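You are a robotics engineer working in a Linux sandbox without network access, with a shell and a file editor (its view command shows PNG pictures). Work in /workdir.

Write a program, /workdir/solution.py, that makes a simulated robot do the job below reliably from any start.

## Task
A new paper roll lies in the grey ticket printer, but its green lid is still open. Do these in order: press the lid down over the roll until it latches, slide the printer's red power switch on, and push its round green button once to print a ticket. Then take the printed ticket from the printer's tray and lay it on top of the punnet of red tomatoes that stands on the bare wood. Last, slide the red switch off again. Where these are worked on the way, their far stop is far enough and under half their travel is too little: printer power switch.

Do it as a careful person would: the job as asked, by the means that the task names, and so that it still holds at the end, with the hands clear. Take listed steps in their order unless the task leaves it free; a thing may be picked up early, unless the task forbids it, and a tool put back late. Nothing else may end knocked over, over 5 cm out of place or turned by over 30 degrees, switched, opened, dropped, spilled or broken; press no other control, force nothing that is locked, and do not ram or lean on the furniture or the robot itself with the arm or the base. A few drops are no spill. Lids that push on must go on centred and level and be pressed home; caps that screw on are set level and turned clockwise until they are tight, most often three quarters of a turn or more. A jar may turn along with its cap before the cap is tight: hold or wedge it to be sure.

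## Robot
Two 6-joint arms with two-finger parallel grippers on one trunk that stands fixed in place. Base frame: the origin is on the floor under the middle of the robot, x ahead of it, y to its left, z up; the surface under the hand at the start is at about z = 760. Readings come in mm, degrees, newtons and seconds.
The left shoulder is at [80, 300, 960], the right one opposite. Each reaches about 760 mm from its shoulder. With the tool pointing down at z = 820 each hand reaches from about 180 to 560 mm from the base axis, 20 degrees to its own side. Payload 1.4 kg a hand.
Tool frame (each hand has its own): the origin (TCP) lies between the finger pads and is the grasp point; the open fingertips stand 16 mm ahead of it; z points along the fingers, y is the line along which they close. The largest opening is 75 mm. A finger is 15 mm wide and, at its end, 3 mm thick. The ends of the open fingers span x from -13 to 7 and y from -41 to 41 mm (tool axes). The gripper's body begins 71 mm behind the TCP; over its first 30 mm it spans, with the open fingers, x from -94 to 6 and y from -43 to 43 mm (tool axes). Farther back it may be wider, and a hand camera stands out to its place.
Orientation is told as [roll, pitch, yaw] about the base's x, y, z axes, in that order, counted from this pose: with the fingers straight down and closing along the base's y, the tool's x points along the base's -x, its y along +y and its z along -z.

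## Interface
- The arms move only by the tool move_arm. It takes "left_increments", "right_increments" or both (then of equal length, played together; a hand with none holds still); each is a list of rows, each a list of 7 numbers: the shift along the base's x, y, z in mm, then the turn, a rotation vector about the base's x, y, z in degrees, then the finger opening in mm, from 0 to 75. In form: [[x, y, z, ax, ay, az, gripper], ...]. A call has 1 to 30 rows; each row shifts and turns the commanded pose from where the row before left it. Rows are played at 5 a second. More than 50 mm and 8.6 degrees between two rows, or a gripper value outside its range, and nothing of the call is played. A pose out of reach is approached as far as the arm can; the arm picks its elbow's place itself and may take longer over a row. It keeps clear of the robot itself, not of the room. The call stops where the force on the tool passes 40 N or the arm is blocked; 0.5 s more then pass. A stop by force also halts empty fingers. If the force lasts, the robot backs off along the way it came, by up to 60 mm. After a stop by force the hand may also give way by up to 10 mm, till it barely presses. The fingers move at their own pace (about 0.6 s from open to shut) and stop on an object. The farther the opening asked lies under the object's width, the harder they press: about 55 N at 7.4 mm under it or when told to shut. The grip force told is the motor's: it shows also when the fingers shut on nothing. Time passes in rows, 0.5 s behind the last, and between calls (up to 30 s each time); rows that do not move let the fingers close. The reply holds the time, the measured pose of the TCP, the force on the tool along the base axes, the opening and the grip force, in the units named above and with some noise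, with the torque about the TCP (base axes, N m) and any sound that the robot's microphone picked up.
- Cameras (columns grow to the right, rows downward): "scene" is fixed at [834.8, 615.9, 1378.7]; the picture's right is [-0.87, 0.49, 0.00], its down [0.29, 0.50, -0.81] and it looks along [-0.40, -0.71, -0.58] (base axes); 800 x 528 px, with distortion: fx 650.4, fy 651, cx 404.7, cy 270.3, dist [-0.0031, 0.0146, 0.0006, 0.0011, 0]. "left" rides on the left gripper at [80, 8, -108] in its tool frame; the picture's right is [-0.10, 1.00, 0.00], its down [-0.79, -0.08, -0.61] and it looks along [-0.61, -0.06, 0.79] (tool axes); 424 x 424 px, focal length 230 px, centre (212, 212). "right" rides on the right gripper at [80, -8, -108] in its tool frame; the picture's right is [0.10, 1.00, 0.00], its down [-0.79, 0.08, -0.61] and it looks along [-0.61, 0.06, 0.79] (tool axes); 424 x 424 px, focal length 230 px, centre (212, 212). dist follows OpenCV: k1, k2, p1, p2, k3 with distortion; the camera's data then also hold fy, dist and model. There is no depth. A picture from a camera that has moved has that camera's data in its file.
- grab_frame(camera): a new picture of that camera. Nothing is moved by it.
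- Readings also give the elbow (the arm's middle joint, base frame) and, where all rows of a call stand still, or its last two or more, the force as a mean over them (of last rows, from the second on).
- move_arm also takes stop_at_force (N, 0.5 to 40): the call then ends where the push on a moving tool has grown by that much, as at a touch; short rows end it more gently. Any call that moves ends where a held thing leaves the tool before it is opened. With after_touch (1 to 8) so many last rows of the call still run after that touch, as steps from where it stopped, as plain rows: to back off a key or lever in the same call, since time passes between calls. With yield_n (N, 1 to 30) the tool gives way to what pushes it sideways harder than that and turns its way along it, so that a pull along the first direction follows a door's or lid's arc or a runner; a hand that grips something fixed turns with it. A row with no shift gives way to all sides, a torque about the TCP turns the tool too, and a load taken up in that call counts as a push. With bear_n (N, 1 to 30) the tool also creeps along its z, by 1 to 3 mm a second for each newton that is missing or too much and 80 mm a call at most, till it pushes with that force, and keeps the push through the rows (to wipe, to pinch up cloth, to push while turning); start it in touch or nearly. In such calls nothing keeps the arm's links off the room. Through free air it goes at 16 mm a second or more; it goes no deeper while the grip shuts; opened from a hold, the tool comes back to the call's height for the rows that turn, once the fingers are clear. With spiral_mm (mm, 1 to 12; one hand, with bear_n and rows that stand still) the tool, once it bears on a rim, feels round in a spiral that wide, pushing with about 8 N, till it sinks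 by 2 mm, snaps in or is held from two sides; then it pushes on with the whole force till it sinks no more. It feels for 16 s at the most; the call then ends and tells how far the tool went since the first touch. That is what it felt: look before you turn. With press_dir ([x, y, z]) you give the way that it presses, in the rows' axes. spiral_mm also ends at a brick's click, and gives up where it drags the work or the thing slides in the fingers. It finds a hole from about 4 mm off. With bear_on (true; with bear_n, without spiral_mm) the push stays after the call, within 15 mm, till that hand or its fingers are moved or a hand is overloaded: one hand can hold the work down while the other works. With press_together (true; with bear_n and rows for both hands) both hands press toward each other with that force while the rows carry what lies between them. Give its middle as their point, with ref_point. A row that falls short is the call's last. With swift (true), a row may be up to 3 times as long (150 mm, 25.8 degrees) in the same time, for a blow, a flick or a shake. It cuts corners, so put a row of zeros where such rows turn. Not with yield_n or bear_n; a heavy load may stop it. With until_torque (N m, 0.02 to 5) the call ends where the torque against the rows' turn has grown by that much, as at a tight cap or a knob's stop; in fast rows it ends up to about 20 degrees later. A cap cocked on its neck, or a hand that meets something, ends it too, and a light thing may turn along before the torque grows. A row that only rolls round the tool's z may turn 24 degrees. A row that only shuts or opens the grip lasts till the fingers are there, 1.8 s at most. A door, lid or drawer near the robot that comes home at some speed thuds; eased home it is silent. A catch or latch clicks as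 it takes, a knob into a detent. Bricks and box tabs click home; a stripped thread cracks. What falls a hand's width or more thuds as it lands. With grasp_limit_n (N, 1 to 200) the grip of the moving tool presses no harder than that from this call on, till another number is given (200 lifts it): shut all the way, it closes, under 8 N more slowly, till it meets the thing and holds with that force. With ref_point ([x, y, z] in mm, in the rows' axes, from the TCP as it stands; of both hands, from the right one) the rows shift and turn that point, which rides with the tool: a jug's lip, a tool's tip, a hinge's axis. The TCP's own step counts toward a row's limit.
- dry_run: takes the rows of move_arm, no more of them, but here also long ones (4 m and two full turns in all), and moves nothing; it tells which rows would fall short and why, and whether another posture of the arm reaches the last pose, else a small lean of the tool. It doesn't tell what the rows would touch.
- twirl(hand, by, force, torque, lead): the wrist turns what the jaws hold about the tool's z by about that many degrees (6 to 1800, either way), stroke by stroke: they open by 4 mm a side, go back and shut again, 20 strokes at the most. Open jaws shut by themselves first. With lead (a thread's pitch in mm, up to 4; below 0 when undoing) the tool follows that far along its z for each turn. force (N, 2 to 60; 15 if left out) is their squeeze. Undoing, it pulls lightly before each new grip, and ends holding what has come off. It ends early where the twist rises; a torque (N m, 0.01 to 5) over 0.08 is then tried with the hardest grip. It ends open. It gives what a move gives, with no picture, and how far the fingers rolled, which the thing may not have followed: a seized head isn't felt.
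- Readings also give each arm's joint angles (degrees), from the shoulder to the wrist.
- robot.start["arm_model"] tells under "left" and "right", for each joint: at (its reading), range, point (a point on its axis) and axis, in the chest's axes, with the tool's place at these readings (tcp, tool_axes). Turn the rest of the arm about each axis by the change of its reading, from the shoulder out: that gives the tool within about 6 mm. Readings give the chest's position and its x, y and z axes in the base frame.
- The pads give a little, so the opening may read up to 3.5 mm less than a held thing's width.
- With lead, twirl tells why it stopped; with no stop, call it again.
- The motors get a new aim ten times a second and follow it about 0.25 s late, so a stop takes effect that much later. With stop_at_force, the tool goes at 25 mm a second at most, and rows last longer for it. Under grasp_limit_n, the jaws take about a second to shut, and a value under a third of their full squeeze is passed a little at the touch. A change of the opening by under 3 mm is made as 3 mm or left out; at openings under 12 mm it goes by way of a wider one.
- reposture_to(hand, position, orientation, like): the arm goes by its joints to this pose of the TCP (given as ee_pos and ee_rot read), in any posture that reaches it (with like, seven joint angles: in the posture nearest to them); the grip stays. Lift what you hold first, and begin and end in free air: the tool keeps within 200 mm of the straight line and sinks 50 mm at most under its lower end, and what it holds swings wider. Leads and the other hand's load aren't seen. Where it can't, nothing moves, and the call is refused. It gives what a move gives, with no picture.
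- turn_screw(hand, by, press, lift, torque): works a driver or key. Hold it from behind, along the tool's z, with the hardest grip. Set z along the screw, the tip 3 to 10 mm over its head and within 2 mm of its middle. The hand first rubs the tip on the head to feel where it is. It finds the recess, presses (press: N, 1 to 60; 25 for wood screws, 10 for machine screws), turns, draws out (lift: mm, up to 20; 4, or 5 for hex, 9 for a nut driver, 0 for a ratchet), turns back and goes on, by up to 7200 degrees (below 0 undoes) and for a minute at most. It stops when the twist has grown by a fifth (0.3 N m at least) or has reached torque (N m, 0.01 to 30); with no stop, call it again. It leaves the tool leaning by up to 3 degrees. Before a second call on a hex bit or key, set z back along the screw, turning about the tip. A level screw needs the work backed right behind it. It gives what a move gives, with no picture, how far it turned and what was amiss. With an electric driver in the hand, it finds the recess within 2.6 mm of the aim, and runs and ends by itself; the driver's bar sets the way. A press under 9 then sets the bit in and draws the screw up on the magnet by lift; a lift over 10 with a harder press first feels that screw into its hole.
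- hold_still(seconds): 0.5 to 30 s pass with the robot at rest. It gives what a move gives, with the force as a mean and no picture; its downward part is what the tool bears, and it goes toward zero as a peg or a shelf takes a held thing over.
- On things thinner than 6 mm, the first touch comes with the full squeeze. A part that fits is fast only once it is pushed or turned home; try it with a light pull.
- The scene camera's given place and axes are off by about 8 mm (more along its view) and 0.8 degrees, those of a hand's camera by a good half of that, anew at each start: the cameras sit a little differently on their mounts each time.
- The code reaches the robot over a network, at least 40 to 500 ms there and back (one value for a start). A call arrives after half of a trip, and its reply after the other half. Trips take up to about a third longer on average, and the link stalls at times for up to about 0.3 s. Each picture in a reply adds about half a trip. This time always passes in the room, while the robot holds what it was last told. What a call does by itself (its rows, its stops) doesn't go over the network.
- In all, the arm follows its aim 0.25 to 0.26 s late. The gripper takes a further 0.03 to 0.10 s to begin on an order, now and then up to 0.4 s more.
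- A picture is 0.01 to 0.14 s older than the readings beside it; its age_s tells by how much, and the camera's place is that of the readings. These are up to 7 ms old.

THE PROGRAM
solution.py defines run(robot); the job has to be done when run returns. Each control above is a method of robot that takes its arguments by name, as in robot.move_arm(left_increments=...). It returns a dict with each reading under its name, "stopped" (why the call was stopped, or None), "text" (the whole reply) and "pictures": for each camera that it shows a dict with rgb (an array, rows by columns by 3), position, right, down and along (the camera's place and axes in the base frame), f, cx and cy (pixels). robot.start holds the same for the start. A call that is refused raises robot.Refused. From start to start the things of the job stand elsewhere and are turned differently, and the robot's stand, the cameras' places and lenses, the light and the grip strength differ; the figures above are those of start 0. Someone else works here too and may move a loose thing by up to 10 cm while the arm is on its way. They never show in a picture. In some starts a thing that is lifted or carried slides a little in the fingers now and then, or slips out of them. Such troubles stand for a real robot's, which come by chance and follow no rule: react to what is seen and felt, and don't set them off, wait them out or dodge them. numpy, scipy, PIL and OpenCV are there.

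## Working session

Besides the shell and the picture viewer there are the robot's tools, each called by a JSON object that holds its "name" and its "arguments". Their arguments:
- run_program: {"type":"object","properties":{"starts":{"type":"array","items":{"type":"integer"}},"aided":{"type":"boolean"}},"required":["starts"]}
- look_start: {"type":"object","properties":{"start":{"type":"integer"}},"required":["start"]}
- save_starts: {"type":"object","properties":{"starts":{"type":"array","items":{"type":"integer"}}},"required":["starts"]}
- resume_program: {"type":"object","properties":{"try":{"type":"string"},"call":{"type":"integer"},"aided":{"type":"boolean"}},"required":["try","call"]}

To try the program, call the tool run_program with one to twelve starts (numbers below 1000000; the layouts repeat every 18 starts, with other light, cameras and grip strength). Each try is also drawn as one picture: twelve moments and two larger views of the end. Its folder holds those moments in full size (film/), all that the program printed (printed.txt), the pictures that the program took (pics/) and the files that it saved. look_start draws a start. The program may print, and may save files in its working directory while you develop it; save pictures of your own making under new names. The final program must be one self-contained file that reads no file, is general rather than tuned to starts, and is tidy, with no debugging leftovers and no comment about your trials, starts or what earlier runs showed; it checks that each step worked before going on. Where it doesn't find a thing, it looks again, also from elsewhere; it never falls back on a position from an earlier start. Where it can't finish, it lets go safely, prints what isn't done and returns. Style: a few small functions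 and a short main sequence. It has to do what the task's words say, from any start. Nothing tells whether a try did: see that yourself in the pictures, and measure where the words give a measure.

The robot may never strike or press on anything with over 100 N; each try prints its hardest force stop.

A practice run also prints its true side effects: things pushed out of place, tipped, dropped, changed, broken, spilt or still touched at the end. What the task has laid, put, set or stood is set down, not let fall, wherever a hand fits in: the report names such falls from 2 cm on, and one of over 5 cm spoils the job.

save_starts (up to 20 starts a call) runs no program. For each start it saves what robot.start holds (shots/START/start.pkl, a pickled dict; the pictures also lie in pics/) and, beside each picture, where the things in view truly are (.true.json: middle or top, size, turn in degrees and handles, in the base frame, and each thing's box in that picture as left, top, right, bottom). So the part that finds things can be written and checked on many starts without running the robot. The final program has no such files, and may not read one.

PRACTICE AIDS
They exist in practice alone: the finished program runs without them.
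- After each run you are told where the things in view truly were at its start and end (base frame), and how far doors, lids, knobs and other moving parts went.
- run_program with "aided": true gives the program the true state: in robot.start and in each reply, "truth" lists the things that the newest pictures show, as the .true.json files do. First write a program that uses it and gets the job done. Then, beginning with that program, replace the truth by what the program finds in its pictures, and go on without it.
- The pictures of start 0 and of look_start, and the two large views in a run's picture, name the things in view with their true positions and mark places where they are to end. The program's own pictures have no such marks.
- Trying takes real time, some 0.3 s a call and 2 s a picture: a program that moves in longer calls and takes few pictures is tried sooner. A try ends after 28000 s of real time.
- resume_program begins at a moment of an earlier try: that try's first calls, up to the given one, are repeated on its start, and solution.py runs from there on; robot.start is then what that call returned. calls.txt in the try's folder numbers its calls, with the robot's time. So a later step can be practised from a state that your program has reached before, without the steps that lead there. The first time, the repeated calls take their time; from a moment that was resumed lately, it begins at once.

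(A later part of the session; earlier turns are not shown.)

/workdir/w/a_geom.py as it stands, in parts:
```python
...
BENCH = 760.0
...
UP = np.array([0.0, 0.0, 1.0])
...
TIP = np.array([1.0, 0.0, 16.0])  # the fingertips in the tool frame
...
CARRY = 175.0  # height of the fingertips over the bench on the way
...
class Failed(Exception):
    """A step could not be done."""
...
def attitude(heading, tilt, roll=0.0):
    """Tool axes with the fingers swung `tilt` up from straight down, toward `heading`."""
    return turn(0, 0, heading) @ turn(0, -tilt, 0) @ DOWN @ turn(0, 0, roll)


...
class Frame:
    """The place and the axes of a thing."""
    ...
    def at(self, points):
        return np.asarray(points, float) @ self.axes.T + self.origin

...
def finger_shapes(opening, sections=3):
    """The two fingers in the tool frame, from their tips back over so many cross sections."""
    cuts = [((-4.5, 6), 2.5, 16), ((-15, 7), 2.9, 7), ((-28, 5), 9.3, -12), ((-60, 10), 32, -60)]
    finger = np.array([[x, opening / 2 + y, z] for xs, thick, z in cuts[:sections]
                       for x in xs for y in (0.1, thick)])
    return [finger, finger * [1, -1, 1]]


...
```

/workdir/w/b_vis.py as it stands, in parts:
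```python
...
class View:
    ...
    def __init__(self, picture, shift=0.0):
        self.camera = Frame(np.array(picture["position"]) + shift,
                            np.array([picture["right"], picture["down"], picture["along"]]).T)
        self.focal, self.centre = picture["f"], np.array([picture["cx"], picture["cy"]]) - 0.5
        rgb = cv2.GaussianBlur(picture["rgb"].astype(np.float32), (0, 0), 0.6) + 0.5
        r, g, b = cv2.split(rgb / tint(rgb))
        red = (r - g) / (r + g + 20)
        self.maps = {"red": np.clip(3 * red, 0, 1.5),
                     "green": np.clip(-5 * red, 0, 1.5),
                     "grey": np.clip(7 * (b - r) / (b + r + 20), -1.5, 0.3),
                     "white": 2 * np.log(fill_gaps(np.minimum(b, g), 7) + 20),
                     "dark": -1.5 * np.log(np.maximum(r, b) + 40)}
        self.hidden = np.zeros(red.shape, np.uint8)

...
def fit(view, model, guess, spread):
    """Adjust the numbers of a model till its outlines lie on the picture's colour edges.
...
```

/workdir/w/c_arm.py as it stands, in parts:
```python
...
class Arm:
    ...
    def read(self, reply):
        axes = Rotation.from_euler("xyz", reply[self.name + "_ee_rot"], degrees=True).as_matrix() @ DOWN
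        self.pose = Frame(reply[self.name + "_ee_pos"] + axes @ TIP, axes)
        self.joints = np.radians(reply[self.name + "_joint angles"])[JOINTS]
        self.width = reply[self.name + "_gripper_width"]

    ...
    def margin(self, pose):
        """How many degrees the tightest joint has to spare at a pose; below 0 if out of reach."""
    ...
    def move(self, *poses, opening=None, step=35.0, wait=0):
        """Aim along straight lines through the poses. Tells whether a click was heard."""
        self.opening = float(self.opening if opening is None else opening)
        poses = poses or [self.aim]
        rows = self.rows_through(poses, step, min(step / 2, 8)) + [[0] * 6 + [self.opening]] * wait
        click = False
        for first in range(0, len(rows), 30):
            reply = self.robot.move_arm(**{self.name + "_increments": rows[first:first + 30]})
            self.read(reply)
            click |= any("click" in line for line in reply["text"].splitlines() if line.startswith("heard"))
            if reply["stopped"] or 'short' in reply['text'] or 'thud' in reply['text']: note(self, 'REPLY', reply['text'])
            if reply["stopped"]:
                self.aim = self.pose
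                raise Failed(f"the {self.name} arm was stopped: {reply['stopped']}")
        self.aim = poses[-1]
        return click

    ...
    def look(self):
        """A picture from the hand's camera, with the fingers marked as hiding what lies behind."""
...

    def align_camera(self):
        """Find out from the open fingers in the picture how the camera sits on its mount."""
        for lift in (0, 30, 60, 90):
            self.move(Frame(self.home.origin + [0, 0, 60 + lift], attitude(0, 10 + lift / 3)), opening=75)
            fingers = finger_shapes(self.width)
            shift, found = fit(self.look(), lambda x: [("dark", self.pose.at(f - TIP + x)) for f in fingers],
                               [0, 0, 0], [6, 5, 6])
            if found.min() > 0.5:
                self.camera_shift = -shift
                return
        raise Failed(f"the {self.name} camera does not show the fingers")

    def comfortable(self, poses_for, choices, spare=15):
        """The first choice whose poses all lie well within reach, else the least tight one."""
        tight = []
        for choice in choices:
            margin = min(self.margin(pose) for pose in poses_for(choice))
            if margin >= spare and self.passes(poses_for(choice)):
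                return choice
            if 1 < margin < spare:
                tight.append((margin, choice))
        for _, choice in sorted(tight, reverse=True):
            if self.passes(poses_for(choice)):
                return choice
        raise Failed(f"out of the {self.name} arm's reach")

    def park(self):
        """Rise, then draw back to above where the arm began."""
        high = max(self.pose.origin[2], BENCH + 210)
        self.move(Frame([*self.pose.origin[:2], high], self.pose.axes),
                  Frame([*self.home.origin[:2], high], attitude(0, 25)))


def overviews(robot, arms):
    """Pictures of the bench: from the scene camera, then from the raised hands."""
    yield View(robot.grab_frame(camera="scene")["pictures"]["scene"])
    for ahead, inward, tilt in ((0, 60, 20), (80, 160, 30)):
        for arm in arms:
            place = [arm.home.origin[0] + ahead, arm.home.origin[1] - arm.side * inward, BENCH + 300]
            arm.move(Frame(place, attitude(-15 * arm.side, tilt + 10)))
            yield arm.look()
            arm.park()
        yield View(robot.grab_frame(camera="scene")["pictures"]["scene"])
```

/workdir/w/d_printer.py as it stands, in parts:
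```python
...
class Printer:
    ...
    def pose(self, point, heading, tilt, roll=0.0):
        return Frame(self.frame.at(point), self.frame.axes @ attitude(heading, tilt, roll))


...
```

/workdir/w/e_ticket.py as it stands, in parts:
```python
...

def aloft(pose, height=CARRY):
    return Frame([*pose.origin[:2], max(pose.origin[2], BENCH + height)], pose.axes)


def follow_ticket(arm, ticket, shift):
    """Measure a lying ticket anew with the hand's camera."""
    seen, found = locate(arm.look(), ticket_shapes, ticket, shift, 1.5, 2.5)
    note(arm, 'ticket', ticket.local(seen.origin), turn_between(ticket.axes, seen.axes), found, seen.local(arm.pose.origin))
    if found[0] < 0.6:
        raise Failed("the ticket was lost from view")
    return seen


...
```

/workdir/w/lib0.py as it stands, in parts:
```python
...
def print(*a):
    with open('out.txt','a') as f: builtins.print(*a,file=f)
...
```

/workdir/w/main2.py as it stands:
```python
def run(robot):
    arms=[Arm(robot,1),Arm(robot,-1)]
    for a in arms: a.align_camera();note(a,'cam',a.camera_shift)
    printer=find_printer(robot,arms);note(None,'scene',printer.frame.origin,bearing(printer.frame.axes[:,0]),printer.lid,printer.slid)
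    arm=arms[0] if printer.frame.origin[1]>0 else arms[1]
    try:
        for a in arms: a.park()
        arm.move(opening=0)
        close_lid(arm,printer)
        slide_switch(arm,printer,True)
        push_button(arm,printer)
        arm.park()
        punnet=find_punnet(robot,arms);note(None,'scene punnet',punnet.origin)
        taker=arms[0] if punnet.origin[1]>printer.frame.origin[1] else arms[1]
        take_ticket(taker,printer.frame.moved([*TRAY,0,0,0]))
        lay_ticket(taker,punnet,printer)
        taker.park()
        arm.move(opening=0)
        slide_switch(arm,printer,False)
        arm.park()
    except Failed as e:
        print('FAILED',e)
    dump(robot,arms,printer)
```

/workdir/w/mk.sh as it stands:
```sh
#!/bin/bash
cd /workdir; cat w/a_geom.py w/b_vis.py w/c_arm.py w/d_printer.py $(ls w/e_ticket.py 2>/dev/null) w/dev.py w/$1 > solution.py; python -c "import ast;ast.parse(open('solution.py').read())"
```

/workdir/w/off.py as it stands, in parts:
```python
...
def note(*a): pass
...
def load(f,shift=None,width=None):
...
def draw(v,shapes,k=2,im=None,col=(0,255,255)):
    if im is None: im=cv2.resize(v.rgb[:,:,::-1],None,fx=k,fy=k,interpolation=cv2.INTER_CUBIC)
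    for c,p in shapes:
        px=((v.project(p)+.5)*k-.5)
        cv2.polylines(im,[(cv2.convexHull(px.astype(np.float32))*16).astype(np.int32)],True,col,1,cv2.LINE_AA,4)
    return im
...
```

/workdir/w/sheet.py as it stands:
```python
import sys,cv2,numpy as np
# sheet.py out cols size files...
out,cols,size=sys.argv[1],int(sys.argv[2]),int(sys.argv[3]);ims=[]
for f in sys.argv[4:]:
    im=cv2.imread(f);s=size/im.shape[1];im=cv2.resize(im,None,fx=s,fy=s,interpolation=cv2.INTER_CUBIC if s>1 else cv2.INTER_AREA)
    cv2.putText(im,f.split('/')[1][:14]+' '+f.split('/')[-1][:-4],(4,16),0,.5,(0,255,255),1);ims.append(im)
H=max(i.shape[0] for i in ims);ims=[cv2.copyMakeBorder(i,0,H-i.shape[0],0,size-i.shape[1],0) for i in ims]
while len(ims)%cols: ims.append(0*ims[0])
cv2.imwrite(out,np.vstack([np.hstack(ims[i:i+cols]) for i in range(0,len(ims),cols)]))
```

View /workdir/w/z.png

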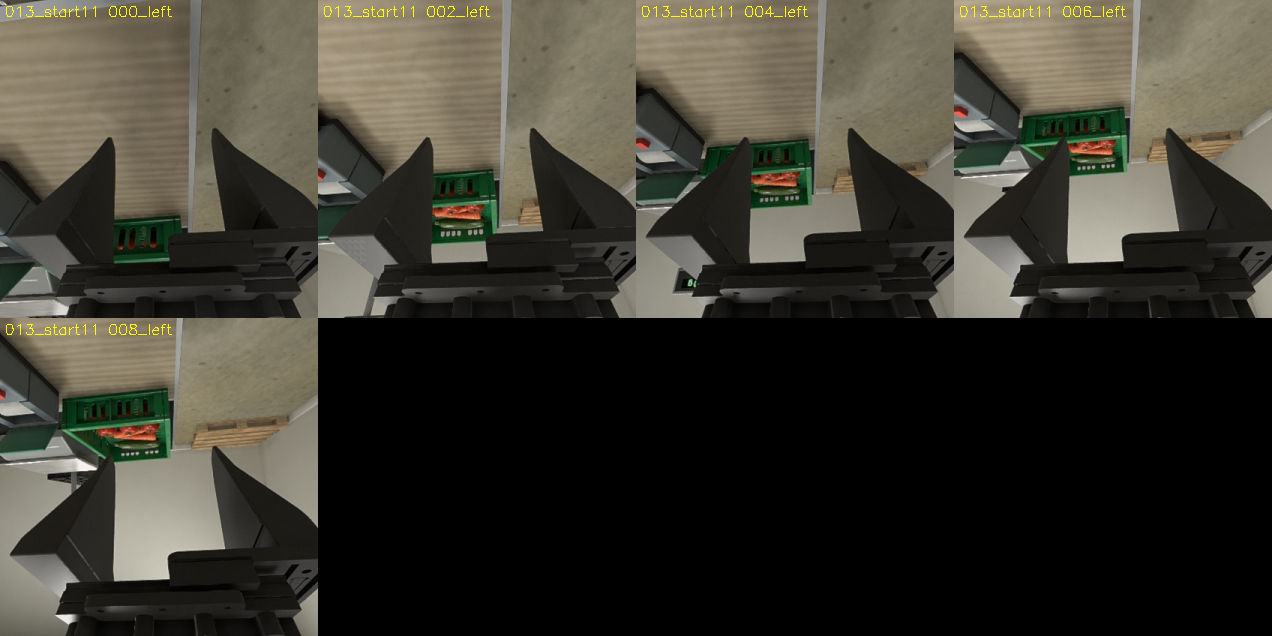

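View /workdir/runs/013_start6/film.png

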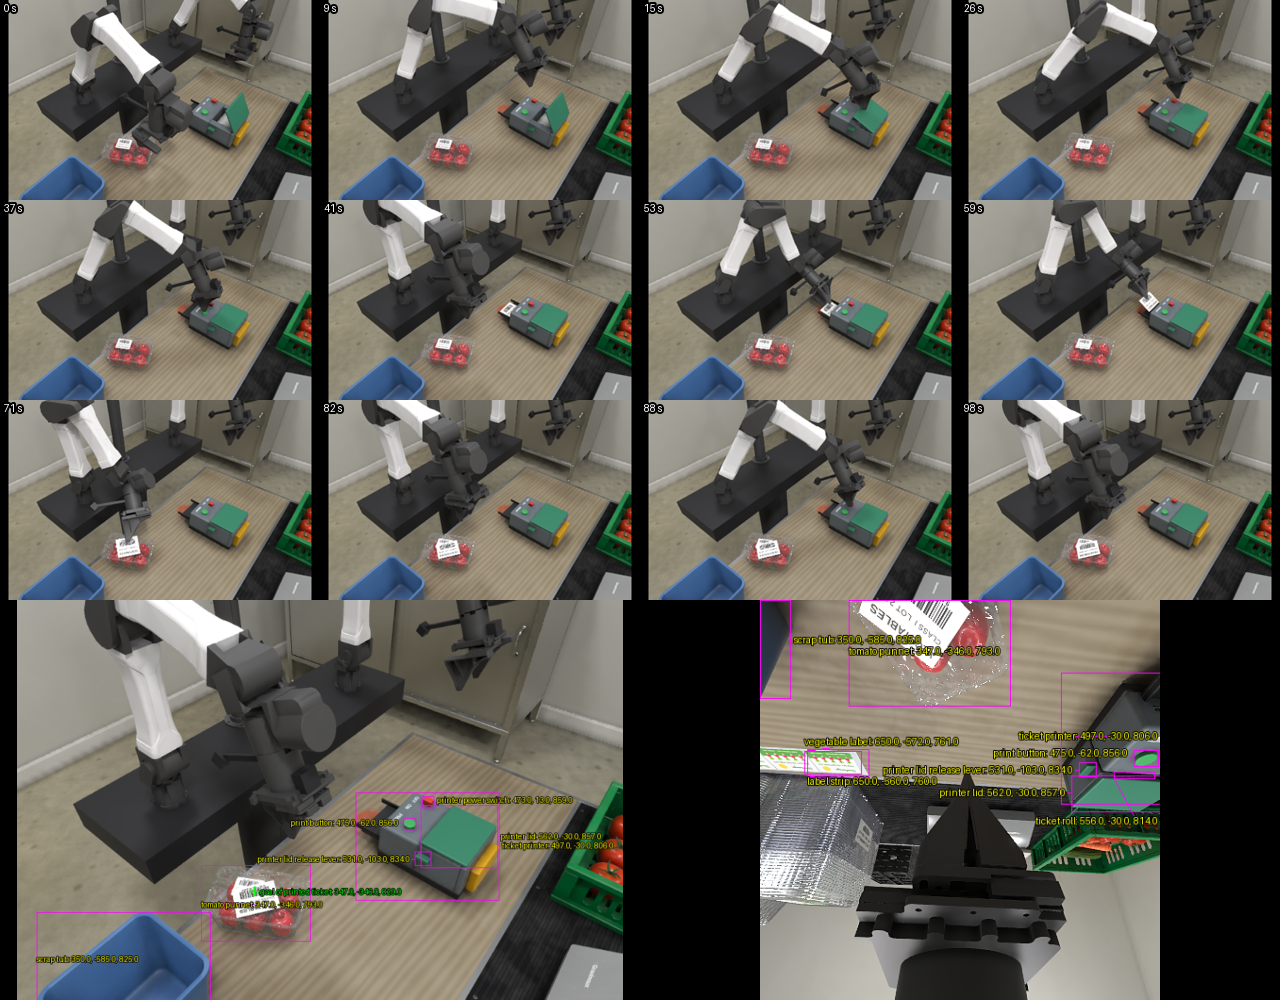

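```bash
cd /workdir; cat > w/t11.py <<'E'
exec(open('/workdir/w/off.py').read())
ims=[]
for f in sorted(glob.glob('runs/013_start11/pics/*left.png')):
    v=load(f);fg=finger_shapes(75)
    m=lambda x:[('dark',v.pose.at(p-TIP+x)) for p in fg]
    for sp in ([6,5,6],[10,8,12]):
        x,fo=fit(v,m,[0,0,0],sp);print(f[-12:],v.focal,x,fo*100)
    ims.append(draw(v,m(x),2)[250:650,150:790])
cv2.imwrite('w/z.png',np.vstack([np.hstack(ims[:2]),np.hstack(ims[2:4])]))
E
python w/t11.py
```

```text
000_left.png 229.9 [ 11.6   3.3 -12.1] [65.3 66.7]
000_left.png 229.9 [ 11.6   3.3 -12.1] [66.  66.7]
002_left.png 229.9 [ 11.5   3.3 -11.8] [65.3 50. ]
002_left.png 229.9 [ 11.6   3.3 -11.9] [65.3 50. ]
004_left.png 229.9 [2.7 7.8 3.9] [65.1 14.6]
004_left.png 229.9 [-8.6 13.8 25. ] [64.9 22.9]
006_left.png 229.9 [ 11.5   3.3 -12. ] [63.3 33.3]
006_left.png 229.9 [ 11.6   3.3 -12.1] [64.  31.2]
008_left.png 229.9 [ 11.6   3.2 -12.2] [66. 50.]
008_left.png 229.9 [ 11.7   3.2 -12.2] [66.  52.1]
```

View /workdir/w/z.png

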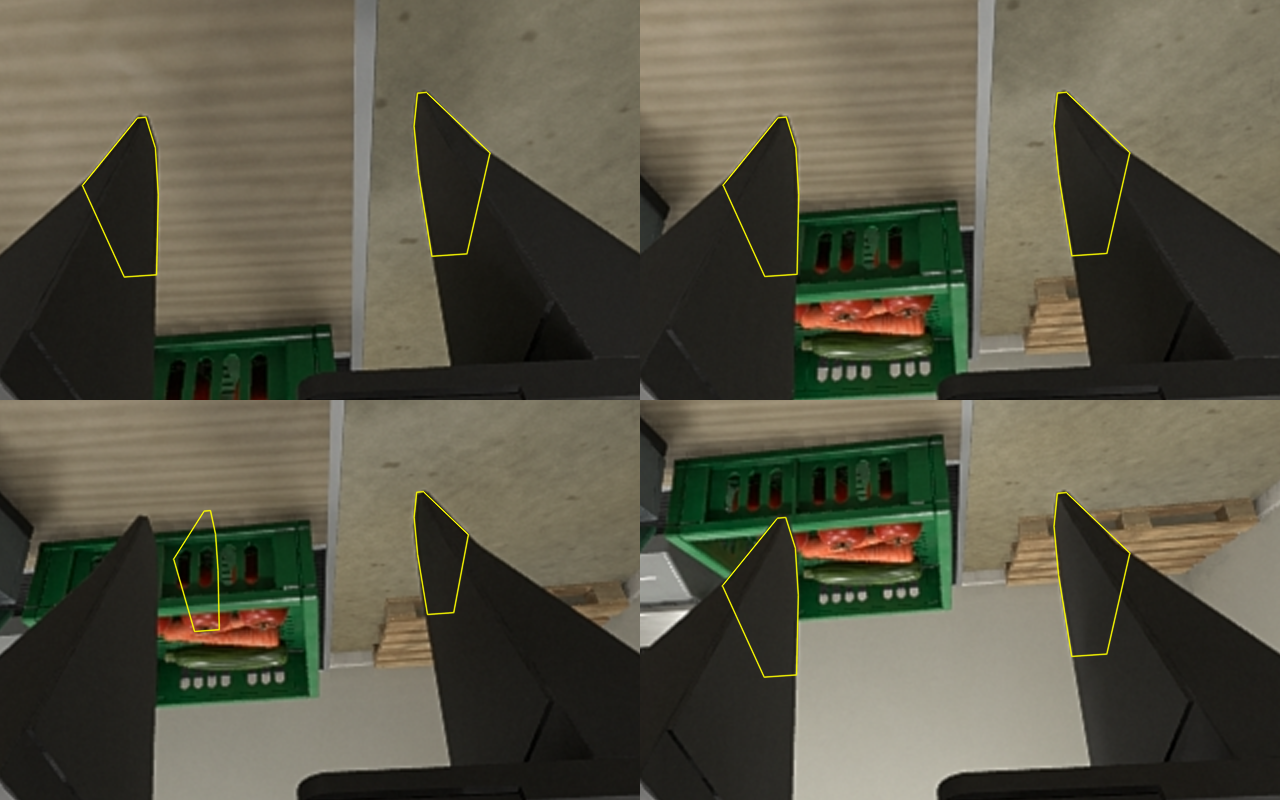

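```bash
cd /workdir; python - <<'E'
s=open('w/b_vis.py').read()
s=s.replace("np.log(np.maximum(r, b) + 40)","np.log(np.maximum(np.maximum(r, g), b) + 40)")
open('w/b_vis.py','w').write(s)
s=open('w/c_arm.py').read()
a=s.index("    def align_camera");b=s.index("    def comfortable")
s=s[:a]+'''    def align_camera(self):
        """Find out from the open fingers in the picture how the camera sits on its mount."""
        for lift, heading, tilt in ((0, 0, 0), (50, 30, -10), (50, -30, 0), (120, 0, 55)):
            self.move(Frame(self.home.origin + lift * UP, attitude(heading, tilt)), opening=75)
            fingers = finger_shapes(self.width)
            shift, found = fit(self.look(), lambda x: [("dark", self.pose.at(f - TIP + x)) for f in fingers],
                               [0, 0, 0], [7, 5, 7])
            if found.min() > 0.45:
                self.camera_shift = -shift
                return
        raise Failed(f"the {self.name} camera does not show the fingers")

'''+s[b:]
a=s.index("    def park");b=s.index("def overviews")
s=s[:a]+'''    def above(self, pose, height=CARRY):
        """A pose raised to a height over the bench, and drawn back as far as the reach demands."""
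        high = np.array([*pose.origin[:2], max(pose.origin[2], BENCH + height)])
        for share in np.arange(0, 1, 0.05):
            raised = Frame(high + share * (self.home.origin - high) * [1, 1, 0], pose.axes)
            if self.margin(raised) > 6:
                return raised
        return Frame(high, pose.axes)

    def park(self):
        """Rise, then draw back to above where the arm began."""
        self.move(self.above(self.pose), Frame([*self.home.origin[:2], BENCH + 210], attitude(0, 25)))


'''+s[b:]
s=s.replace("""            if reply["stopped"]:
                self.aim = self.pose
                raise Failed(f"the {self.name} arm was stopped: {reply['stopped']}")
""","""            if reply["stopped"] or "hand out of reach" in reply["text"]:
                self.aim = self.pose
                raise Failed(f"the {self.name} arm was stopped: {reply['stopped'] or 'out of reach'}")
""")
s=s.replace("note(self, 'REPLY', reply['text'])","note(self, 'REPLY', reply['stopped'], [l for l in reply['text'].splitlines() if not l.startswith(('left_','right_','chest'))])")
open('w/c_arm.py','w').write(s)
s=open('w/e_ticket.py').read()
a=s.index("def aloft");b=s.index("def follow_ticket")
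s=s[:a]+s[b:]
s=s.replace("aloft(","arm.above(")
open('w/e_ticket.py','w').write(s)
E
cat > w/t11.py <<'E'
exec(open('/workdir/w/off.py').read())
for i in range(18):
  out=[]
  for c in ('left','right'):
    v=load(glob.glob(f'shots/{i}/pics/*{c}.png')[0]);fg=finger_shapes(75)
    x,fo=fit(v,lambda x:[('dark',v.pose.at(p-TIP+x)) for p in fg],[0,0,0],[7,5,7]);out.append(f'{x} {(fo*100).round()}')
  print(i,*out)
E
python w/t11.py; w/mk.sh main2.py
```

```text
0 [-3.9  6.3  4.1] [67. 62.] [ 4.1  2.1 -3.3] [57. 66.]
1 [-6.5 -0.3  3.5] [63. 62.] [  0.2   0.7 -12.2] [58. 67.]
2 [ 7.4  2.9 -8.4] [66. 67.] [-2.6  0.8  0.7] [63. 67.]
3 [-5.  -3.6 -5.2] [67. 67.] [-4.2 -1.2  1.6] [66. 67.]
4 [0.8 1.8 1.6] [63. 67.] [ 3.9 -0.9 -3.4] [64. 67.]
5 [-10.7  -3.5   1.3] [65. 62.] [-3.2 -0.7  0.3] [66. 67.]
6 [-4.5 -4.6  1.4] [66. 68.] [-3.3  5.   7.8] [65. 68.]
7 [ 6.   4.3 -3. ] [64. 66.] [ 1.5  0.9 -2.4] [65. 66.]
8 [ 1.6 -2.2 -7.4] [67. 66.] [-0.6 -3.5 -7.8] [66. 67.]
9 [ 0.2 -1.5 -1.2] [65. 67.] [-0.9 -4.   4.7] [65. 67.]
10 [-5.6 -2.7 -0.2] [68. 68.] [ 3.6  0.4 -2.9] [66. 66.]
11 [ 11.6   3.3 -12.1] [65. 67.] [-5.4  4.4  3.9] [65. 68.]
12 [ 2.5 -1.2  1.4] [63. 67.] [ 3.3 -2.6 -4.6] [66. 67.]
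13 [-3.2 -0.3 -1.2] [67. 67.] [-3.6  3.5  5.7] [62. 68.]
14 [-6.1  1.1  6.6] [65. 67.] [ 0.1 -3.6  1.9] [66. 67.]
15 [ 0.8 -0.9  0. ] [65. 67.] [  3.1  -0.6 -13.1] [67. 68.]
16 [ 9.1  0.2 -9. ] [66. 65.] [ 6.  -1.7 -4.5] [61. 67.]
17 [ 2.9 -1.9 -1.6] [66. 65.] [ 1.2  0.4 -1.8] [60. 65.]
```

{"name": "run_program", "arguments": {"starts": [3,10,11,4,5,7]}}

```text
start 3: the program ran to its end; ended at 110 s after 109 calls; force stops 0; side effects: none; picture: runs/014_start3/film.png
truly, at the start (base frame, mm): printer lid middle [686.0, 70.0, 899.0], turned to 59.6 degrees (shut 0.0, open 105.0); printer power switch middle [573.0, 113.0, 859.0], slid to 0.0 (shut 0.0, open 24.0); print button middle [575.0, 38.0, 856.0], slid to -0.0 (shut 0.0, open 3.0); tomato punnet middle [638.0, -96.0, 793.0], turned 163.0 degrees; scrap tub middle [450.0, -485.0, 825.0], turned -88.0 degrees; tools drawer middle [517.0, -355.0, 651.0], slid to 0.0 (shut 0.0, open 340.0); supplies drawer middle [517.0, 135.0, 651.0], slid to 0.0 (shut 0.0, open 340.0); ticket printer middle [596.0, 70.0, 806.0], turned -90.0 degrees; ticket roll middle [656.0, 70.0, 814.0], turned 0.0 degrees; printer lid release lever middle [631.0, -3.0, 834.0], slid to -0.0 (shut 0.0, open 6.0); label strip middle [750.0, -460.0, 760.0], turned -89.0 degrees; vegetable label middle [750.0, -472.0, 761.0], turned -89.0 degrees
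truly, at the end (base frame, mm): printer lid middle [662.0, 70.0, 857.0], turned to 0.2 degrees (shut 0.0, open 105.0); printer power switch middle [573.0, 113.0, 859.0], slid to -0.0 (shut 0.0, open 24.0); print button middle [575.0, 38.0, 856.0], slid to -0.0 (shut 0.0, open 3.0); tomato punnet middle [638.0, -96.0, 793.0], turned 163.0 degrees; scrap tub middle [450.0, -485.0, 825.0], turned -88.0 degrees; ticket printer middle [596.0, 70.0, 806.0], turned -90.0 degrees; ticket roll middle [656.0, 70.0, 814.0], turned 0.0 degrees; printer lid release lever middle [631.0, -3.0, 834.0], slid to -0.0 (shut 0.0, open 6.0)
truly, parts that move: printer lid turns from 0 (shut) to 105 (open) degrees: 59.6 at the start, -0 to 59.6 on the way, 0.2 at the end; printer power switch slides from 0 (shut) to 24 (open) mm: 0 at the start, 0 to 24 on the way, -0 at the end; print button slides from 0 (shut) to 3 (open) mm: -0 at the start, -0 to 3 on the way, -0 at the end; tools drawer slides from 0 (shut) to 340 (open) mm: 0 at the start, 0 to 0 on the way, 0 at the end; supplies drawer slides from 0 (shut) to 340 (open) mm: 0 at the start, 0 to 0 on the way, 0 at the end; printer lid release lever slides from 0 (shut) to 6 (open) mm: -0 at the start, -0 to -0 on the way, -0 at the end; packing scale tare button slides from 0 (shut) to 2 (open) mm: -0 at the start, -0 to -0 on the way, -0 at the end

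start 10: the program ran to its end; ended at 81 s after 82 calls; force stops 0; side effects: new ticket is still touched; picture: runs/014_start10/film.png
truly, at the start (base frame, mm): printer lid middle [636.0, 20.0, 899.0], turned to 59.6 degrees (shut 0.0, open 105.0); printer power switch middle [523.0, 63.0, 859.0], slid to 0.0 (shut 0.0, open 24.0); print button middle [525.0, -12.0, 856.0], slid to -0.0 (shut 0.0, open 3.0); tomato punnet middle [594.0, -319.0, 793.0], turned -71.0 degrees; scrap tub middle [400.0, -535.0, 825.0], turned -88.0 degrees; tools drawer middle [467.0, -405.0, 651.0], slid to 0.0 (shut 0.0, open 340.0); printer lid release lever middle [581.0, -53.0, 834.0], slid to -0.0 (shut 0.0, open 6.0); supplies drawer middle [467.0, 85.0, 651.0], slid to 0.0 (shut 0.0, open 340.0); ticket printer middle [546.0, 20.0, 806.0], turned -90.0 degrees; ticket roll middle [606.0, 20.0, 814.0], turned 0.0 degrees; backing paper middle [702.0, -607.0, 760.0], turned to -0.0 degrees (shut 0.0, open 150.0)
truly, at the end (base frame, mm): printer lid middle [612.0, 20.0, 857.0], turned to 0.2 degrees (shut 0.0, open 105.0); printer power switch middle [523.0, 39.0, 859.0], slid to 24.0 (shut 0.0, open 24.0); print button middle [525.0, -12.0, 856.0], slid to -0.0 (shut 0.0, open 3.0); tomato punnet middle [594.0, -319.0, 793.0], turned -71.0 degrees; vegetable label middle [700.0, -522.0, 761.0], turned -89.0 degrees; printer lid release lever middle [581.0, -53.0, 834.0], slid to -0.0 (shut 0.0, open 6.0); scrap tub middle [400.0, -535.0, 825.0], turned -88.0 degrees; packing scale tare button middle [886.0, -240.0, 824.0], slid to -0.0 (shut 0.0, open 2.0); ticket roll middle [606.0, 20.0, 814.0], turned 0.0 degrees; ticket printer middle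 [546.0, 20.0, 806.0], turned -90.0 degrees; clamshell lid middle [903.0, -596.0, 955.0], turned to 180.0 degrees (shut 0.0, open 180.0); clamshell lid middle [903.0, -596.0, 961.0], turned to 180.0 degrees (shut 0.0, open 180.0); clamshell lid middle [903.0, -596.0, 967.0], turned to 180.0 degrees (shut 0.0, open 180.0); clamshell lid middle [903.0, -596.0, 972.0], turned to 180.0 degrees (shut 0.0, open 180.0); clamshell lid middle [903.0, -596.0, 978.0], turned to 180.0 degrees (shut 0.0, open 180.0); clamshell lid middle [903.0, -596.0, 984.0], turned to 180.0 degrees (shut 0.0, open 180.0)
truly, parts that move: printer lid turns from 0 (shut) to 105 (open) degrees: 59.6 at the start, -0 to 59.6 on the way, 0.2 at the end; printer power switch slides from 0 (shut) to 24 (open) mm: 0 at the start, 0 to 24 on the way, 24 at the end; print button slides from 0 (shut) to 3 (open) mm: -0 at the start, -0 to 3 on the way, -0 at the end; tools drawer slides from 0 (shut) to 340 (open) mm: 0 at the start, 0 to 0 on the way, 0 at the end; printer lid release lever slides from 0 (shut) to 6 (open) mm: -0 at the start, -0 to -0 on the way, -0 at the end; supplies drawer slides from 0 (shut) to 340 (open) mm: 0 at the start, 0 to 0 on the way, 0 at the end; backing paper turns from 0 (shut) to 150 (open) degrees: -0 at the start, -0 to -0 on the way, -0 at the end; packing scale tare button slides from 0 (shut) to 2 (open) mm: -0 at the start, -0 to -0 on the way, -0 at the end
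FAILED the punnet was lost from view

start 11: the program ran to its end; ended at 95 s after 93 calls; force stops 0; side effects: none; picture: runs/014_start11/film.png
truly, at the start (base frame, mm): printer lid middle [636.0, -30.0, 899.0], turned to 59.6 degrees (shut 0.0, open 105.0); printer power switch middle [523.0, 13.0, 859.0], slid to 0.0 (shut 0.0, open 24.0); print button middle [525.0, -62.0, 856.0], slid to -0.0 (shut 0.0, open 3.0); tomato punnet middle [376.0, -356.0, 793.0], turned -90.0 degrees; printer lid release lever middle [581.0, -103.0, 834.0], slid to -0.0 (shut 0.0, open 6.0); tools drawer middle [467.0, -455.0, 651.0], slid to 0.0 (shut 0.0, open 340.0); scrap tub middle [400.0, -585.0, 825.0], turned -88.0 degrees; ticket printer middle [546.0, -30.0, 806.0], turned -90.0 degrees; ticket roll middle [606.0, -30.0, 814.0], turned 0.0 degrees; supplies drawer middle [467.0, 35.0, 651.0], slid to 0.0 (shut 0.0, open 340.0); tomato middle [756.0, 257.0, 794.0]; tomato middle [757.0, 173.0, 794.0]; label strip middle [700.0, -560.0, 760.0], turned -89.0 degrees; vegetable label middle [700.0, -572.0, 761.0], turned -89.0 degrees; tomato middle [757.0, 94.0, 794.0]
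truly, at the end (base frame, mm): printer lid middle [612.0, -30.0, 857.0], turned to 0.2 degrees (shut 0.0, open 105.0); printer power switch middle [523.0, 13.0, 859.0], slid to -0.0 (shut 0.0, open 24.0); print button middle [525.0, -62.0, 856.0], slid to -0.0 (shut 0.0, open 3.0); tomato punnet middle [376.0, -356.0, 793.0], turned -90.0 degrees; printer lid release lever middle [581.0, -102.0, 834.0], slid to -0.0 (shut 0.0, open 6.0); scrap tub middle [400.0, -585.0, 825.0], turned -88.0 degrees; ticket printer middle [546.0, -30.0, 806.0], turned -90.0 degrees; ticket roll middle [606.0, -30.0, 814.0], turned 0.0 degrees; tomato middle [756.0, 257.0, 794.0]; supplies drawer middle [467.0, 35.0, 651.0], slid to 0.0 (shut 0.0, open 340.0); tomato middle [757.0, 173.0, 794.0]
truly, parts that move: printer lid turns from 0 (shut) to 105 (open) degrees: 59.6 at the start, -0 to 59.6 on the way, 0.2 at the end; printer power switch slides from 0 (shut) to 24 (open) mm: 0 at the start, 0 to 24 on the way, -0 at the end; print button slides from 0 (shut) to 3 (open) mm: -0 at the start, -0 to 3 on the way, -0 at the end; printer lid release lever slides from 0 (shut) to 6 (open) mm: -0 at the start, -0 to -0 on the way, -0 at the end; tools drawer slides from 0 (shut) to 340 (open) mm: 0 at the start, 0 to 0 on the way, 0 at the end; supplies drawer slides from 0 (shut) to 340 (open) mm: 0 at the start, 0 to 0 on the way, 0 at the end; packing scale tare button slides from 0 (shut) to 2 (open) mm: -0 at the start, -0 to -0 on the way, -0 at the end

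start 4: the program ran to its end; ended at 119 s after 103 calls; force stops 0; side effects: none; picture: runs/014_start4/film.png
truly, at the start (base frame, mm): printer lid middle [686.0, 20.0, 899.0], turned to 59.6 degrees (shut 0.0, open 105.0); printer power switch middle [573.0, 63.0, 859.0], slid to 0.0 (shut 0.0, open 24.0); print button middle [575.0, -12.0, 856.0], slid to -0.0 (shut 0.0, open 3.0); tomato punnet middle [461.0, -198.0, 793.0], turned 175.0 degrees; scrap tub middle [450.0, -535.0, 825.0], turned -88.0 degrees; tools drawer middle [517.0, -405.0, 651.0], slid to 0.0 (shut 0.0, open 340.0); supplies drawer middle [517.0, 85.0, 651.0], slid to 0.0 (shut 0.0, open 340.0); printer lid release lever middle [631.0, -53.0, 834.0], slid to -0.0 (shut 0.0, open 6.0); ticket printer middle [596.0, 20.0, 806.0], turned -90.0 degrees; ticket roll middle [656.0, 20.0, 814.0], turned 0.0 degrees; label strip middle [750.0, -510.0, 760.0], turned -89.0 degrees; vegetable label middle [750.0, -522.0, 761.0], turned -89.0 degrees
truly, at the end (base frame, mm): printer lid middle [662.0, 20.0, 857.0], turned to 0.2 degrees (shut 0.0, open 105.0); printer power switch middle [573.0, 63.0, 859.0], slid to -0.0 (shut 0.0, open 24.0); print button middle [575.0, -12.0, 856.0], slid to -0.0 (shut 0.0, open 3.0); tomato punnet middle [461.0, -198.0, 793.0], turned 175.0 degrees; scrap tub middle [450.0, -535.0, 825.0], turned -88.0 degrees; printer lid release lever middle [631.0, -53.0, 834.0], slid to -0.0 (shut 0.0, open 6.0); ticket printer middle [597.0, 20.0, 806.0], turned -90.0 degrees; ticket roll middle [656.0, 20.0, 814.0], turned 0.0 degrees
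truly, parts that move: printer lid turns from 0 (shut) to 105 (open) degrees: 59.6 at the start, -0 to 59.6 on the way, 0.2 at the end; printer power switch slides from 0 (shut) to 24 (open) mm: 0 at the start, 0 to 24 on the way, -0 at the end; print button slides from 0 (shut) to 3 (open) mm: -0 at the start, -0 to 3 on the way, -0 at the end; tools drawer slides from 0 (shut) to 340 (open) mm: 0 at the start, 0 to 0 on the way, 0 at the end; supplies drawer slides from 0 (shut) to 340 (open) mm: 0 at the start, 0 to 0 on the way, 0 at the end; printer lid release lever slides from 0 (shut) to 6 (open) mm: -0 at the start, -0 to -0 on the way, -0 at the end; packing scale tare button slides from 0 (shut) to 2 (open) mm: -0 at the start, -0 to -0 on the way, -0 at the end

start 5: the program ran to its end; ended at 69 s after 70 calls; force stops 0; side effects: new ticket is still touched; picture: runs/014_start5/film.png
truly, at the start (base frame, mm): printer lid middle [636.0, 70.0, 899.0], turned to 59.6 degrees (shut 0.0, open 105.0); printer power switch middle [523.0, 113.0, 859.0], slid to 0.0 (shut 0.0, open 24.0); print button middle [525.0, 38.0, 856.0], slid to -0.0 (shut 0.0, open 3.0); tomato punnet middle [531.0, -247.0, 793.0], turned 166.0 degrees; scrap tub middle [400.0, -485.0, 825.0], turned -88.0 degrees; tools drawer middle [467.0, -355.0, 651.0], slid to 0.0 (shut 0.0, open 340.0); ticket printer middle [546.0, 70.0, 806.0], turned -90.0 degrees; supplies drawer middle [467.0, 135.0, 651.0], slid to 0.0 (shut 0.0, open 340.0); ticket roll middle [606.0, 70.0, 814.0], turned 0.0 degrees; printer lid release lever middle [581.0, -3.0, 834.0], slid to -0.0 (shut 0.0, open 6.0); vegetable label middle [702.0, -569.0, 761.0], turned -89.0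 degrees
truly, at the end (base frame, mm): printer lid middle [612.0, 70.0, 857.0], turned to 0.2 degrees (shut 0.0, open 105.0); printer power switch middle [523.0, 89.0, 859.0], slid to 24.0 (shut 0.0, open 24.0); print button middle [525.0, 38.0, 856.0], slid to -0.0 (shut 0.0, open 3.0); tomato punnet middle [531.0, -247.0, 793.0], turned 166.0 degrees; scrap tub middle [400.0, -485.0, 825.0], turned -88.0 degrees; printer lid release lever middle [581.0, -3.0, 834.0], slid to -0.0 (shut 0.0, open 6.0); label strip middle [700.0, -460.0, 760.0], turned -89.0 degrees; vegetable label middle [700.0, -472.0, 761.0], turned -89.0 degrees; ticket printer middle [547.0, 70.0, 806.0], turned -90.0 degrees; ticket roll middle [606.0, 70.0, 814.0], turned 0.0 degrees; packing scale tare button middle [886.0, -190.0, 824.0], slid to -0.0 (shut 0.0, open 2.0)
truly, parts that move: printer lid turns from 0 (shut) to 105 (open) degrees: 59.6 at the start, -0 to 59.6 on the way, 0.2 at the end; printer power switch slides from 0 (shut) to 24 (open) mm: 0 at the start, 0 to 24 on the way, 24 at the end; print button slides from 0 (shut) to 3 (open) mm: -0 at the start, -0 to 3 on the way, -0 at the end; tools drawer slides from 0 (shut) to 340 (open) mm: 0 at the start, 0 to 0 on the way, 0 at the end; supplies drawer slides from 0 (shut) to 340 (open) mm: 0 at the start, 0 to 0 on the way, 0 at the end; printer lid release lever slides from 0 (shut) to 6 (open) mm: -0 at the start, -0 to -0 on the way, -0 at the end; packing scale tare button slides from 0 (shut) to 2 (open) mm: -0 at the start, -0 to -0 on the way, -0 at the end
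FAILED the punnet was lost from view

start 7: the program ran to its end; ended at 109 s after 109 calls; force stops 0; side effects: none; picture: runs/014_start7/film.png
truly, at the start (base frame, mm): printer lid middle [686.0, 70.0, 899.0], turned to 59.6 degrees (shut 0.0, open 105.0); printer power switch middle [573.0, 113.0, 859.0], slid to 0.0 (shut 0.0, open 24.0); print button middle [575.0, 38.0, 856.0], slid to -0.0 (shut 0.0, open 3.0); tomato punnet middle [526.0, -292.0, 793.0], turned -22.0 degrees; scrap tub middle [450.0, -485.0, 825.0], turned -88.0 degrees; tools drawer middle [517.0, -355.0, 651.0], slid to 0.0 (shut 0.0, open 340.0); supplies drawer middle [517.0, 135.0, 651.0], slid to 0.0 (shut 0.0, open 340.0); ticket printer middle [596.0, 70.0, 806.0], turned -90.0 degrees; ticket roll middle [656.0, 70.0, 814.0], turned 0.0 degrees; printer lid release lever middle [631.0, -3.0, 834.0], slid to -0.0 (shut 0.0, open 6.0); label strip middle [750.0, -460.0, 760.0], turned -89.0 degrees; vegetable label middle [750.0, -472.0, 761.0], turned -89.0 degrees
truly, at the end (base frame, mm): printer lid middle [662.0, 70.0, 857.0], turned to 0.2 degrees (shut 0.0, open 105.0); printer power switch middle [573.0, 113.0, 859.0], slid to -0.0 (shut 0.0, open 24.0); print button middle [575.0, 38.0, 856.0], slid to -0.0 (shut 0.0, open 3.0); tomato punnet middle [524.0, -292.0, 793.0], turned -22.0 degrees; scrap tub middle [450.0, -485.0, 825.0], turned -88.0 degrees; ticket printer middle [596.0, 70.0, 806.0], turned -90.0 degrees; ticket roll middle [656.0, 70.0, 814.0], turned 0.0 degrees; printer lid release lever middle [631.0, -3.0, 834.0], slid to -0.0 (shut 0.0, open 6.0)
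truly, parts that move: printer lid turns from 0 (shut) to 105 (open) degrees: 59.6 at the start, -0 to 59.6 on the way, 0.2 at the end; printer power switch slides from 0 (shut) to 24 (open) mm: 0 at the start, 0 to 24 on the way, -0 at the end; print button slides from 0 (shut) to 3 (open) mm: -0 at the start, -0 to 3 on the way, -0 at the end; tools drawer slides from 0 (shut) to 340 (open) mm: 0 at the start, 0 to 0 on the way, 0 at the end; supplies drawer slides from 0 (shut) to 340 (open) mm: 0 at the start, 0 to 0 on the way, 0 at the end; printer lid release lever slides from 0 (shut) to 6 (open) mm: -0 at the start, -0 to -0 on the way, -0 at the end; packing scale tare button slides from 0 (shut) to 2 (open) mm: -0 at the start, -0 to -0 on the way, -0 at the end; backing paper turns from 0 (shut) to 150 (open) degrees: -0 at the start, -0 to -0 on the way, -0 at the end
```

```bash
cd /workdir; for s in 3 10 11 4 5 7; do echo == $s; grep -v "inspect\|beside\|slid\|cam\|scene\|r ticket" runs/014_start$s/out.txt | cut -c1-200; done; python w/sheet.py w/z.png 4 318 $(for s in 10 5; do ls runs/014_start$s/pics/*right.png | tail -2; done) $(ls runs/014_start7/pics/*right.png | tail -7) $(for s in 3 4 ; do ls runs/014_start$s/pics/*right.png | tail -1; done)
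```

```text
== 3
l lid -22 8 6 [29.8, 13.9, 101.6]
l button (-15, 30) 5.50 [-21.1, -29.9, 97.9]
r pitch 30
r lay (-25, 40)
r punnet [643.9, -94.2, 764.2] [-1.1, -1.5, 162.8] 1.51
r punnet [643.7, -94.5, 763.9] [-0.7, -0.6, 163.0] 1.42
r laid [-7.2, -4.7, 66.4] [-0.4, 1.2, -0.1] [0.8]
== 10
l lid -22 4 6 [33.3, 12.6, 104.6]
l button (-15, 30) 5.50 [-21.9, -29.6, 99.1]
r pitch 30
r lay (-10, 40)
r punnet [603.5, -317.5, 780.0] [2.5, -4.4, -69.7] 1.31
== 11
r lid -22 4 6 [30.8, -13.4, 103.8]
r button (-15, 30) 5.50 [-22.0, -34.0, 98.6]
r pitch 30
r lay (35, 40)
r punnet [380.9, -357.7, 759.3] [0.8, -1.9, -91.7] 1.32
r punnet [380.6, -357.6, 759.9] [0.6, -1.3, -91.4] 1.09
r laid [-1.2, 3.7, 65.8] [2.4, 1.6, 0.7] [0.8]
== 4
l lid -22 16 6 [33.2, 13.4, 106.0]
l button (-15, 42) 5.50 [-20.8, -29.8, 100.1]
r pitch 30
r lay (-10, 40)
r punnet [465.7, -196.6, 769.6] [-2.8, -2.4, 175.3] 1.30
r punnet [466.9, -190.9, 764.7] [-3.7, -2.5, 175.3] 1.18
r laid [-9.3, -4.0, 69.4] [-0.4, 1.9, -0.2] [0.8]
== 5
l lid -22 0 6 [33.9, 13.3, 105.6]
l button (-15, 30) 5.50 [-22.4, -30.1, 99.7]
r pitch 30
r lay (-10, 40)
r punnet [536.9, -251.3, 764.5] [-1.9, 0.4, 168.6] 1.43
== 7
l lid -22 8 6 [29.7, 14.5, 101.6]
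l button (-15, 30) 11 [-21.9, -29.8, 98.6]
r pitch 30
r lay (-10, 40)
r punnet [535.6, -291.6, 767.6] [1.0, -4.3, -22.4] 1.35
r punnet [533.1, -289.4, 768.1] [0.2, -3.1, -22.7] 1.01
r laid [9.0, 3.2, 68.5] [-0.4, 2.3, -0.1] [0.8]
```

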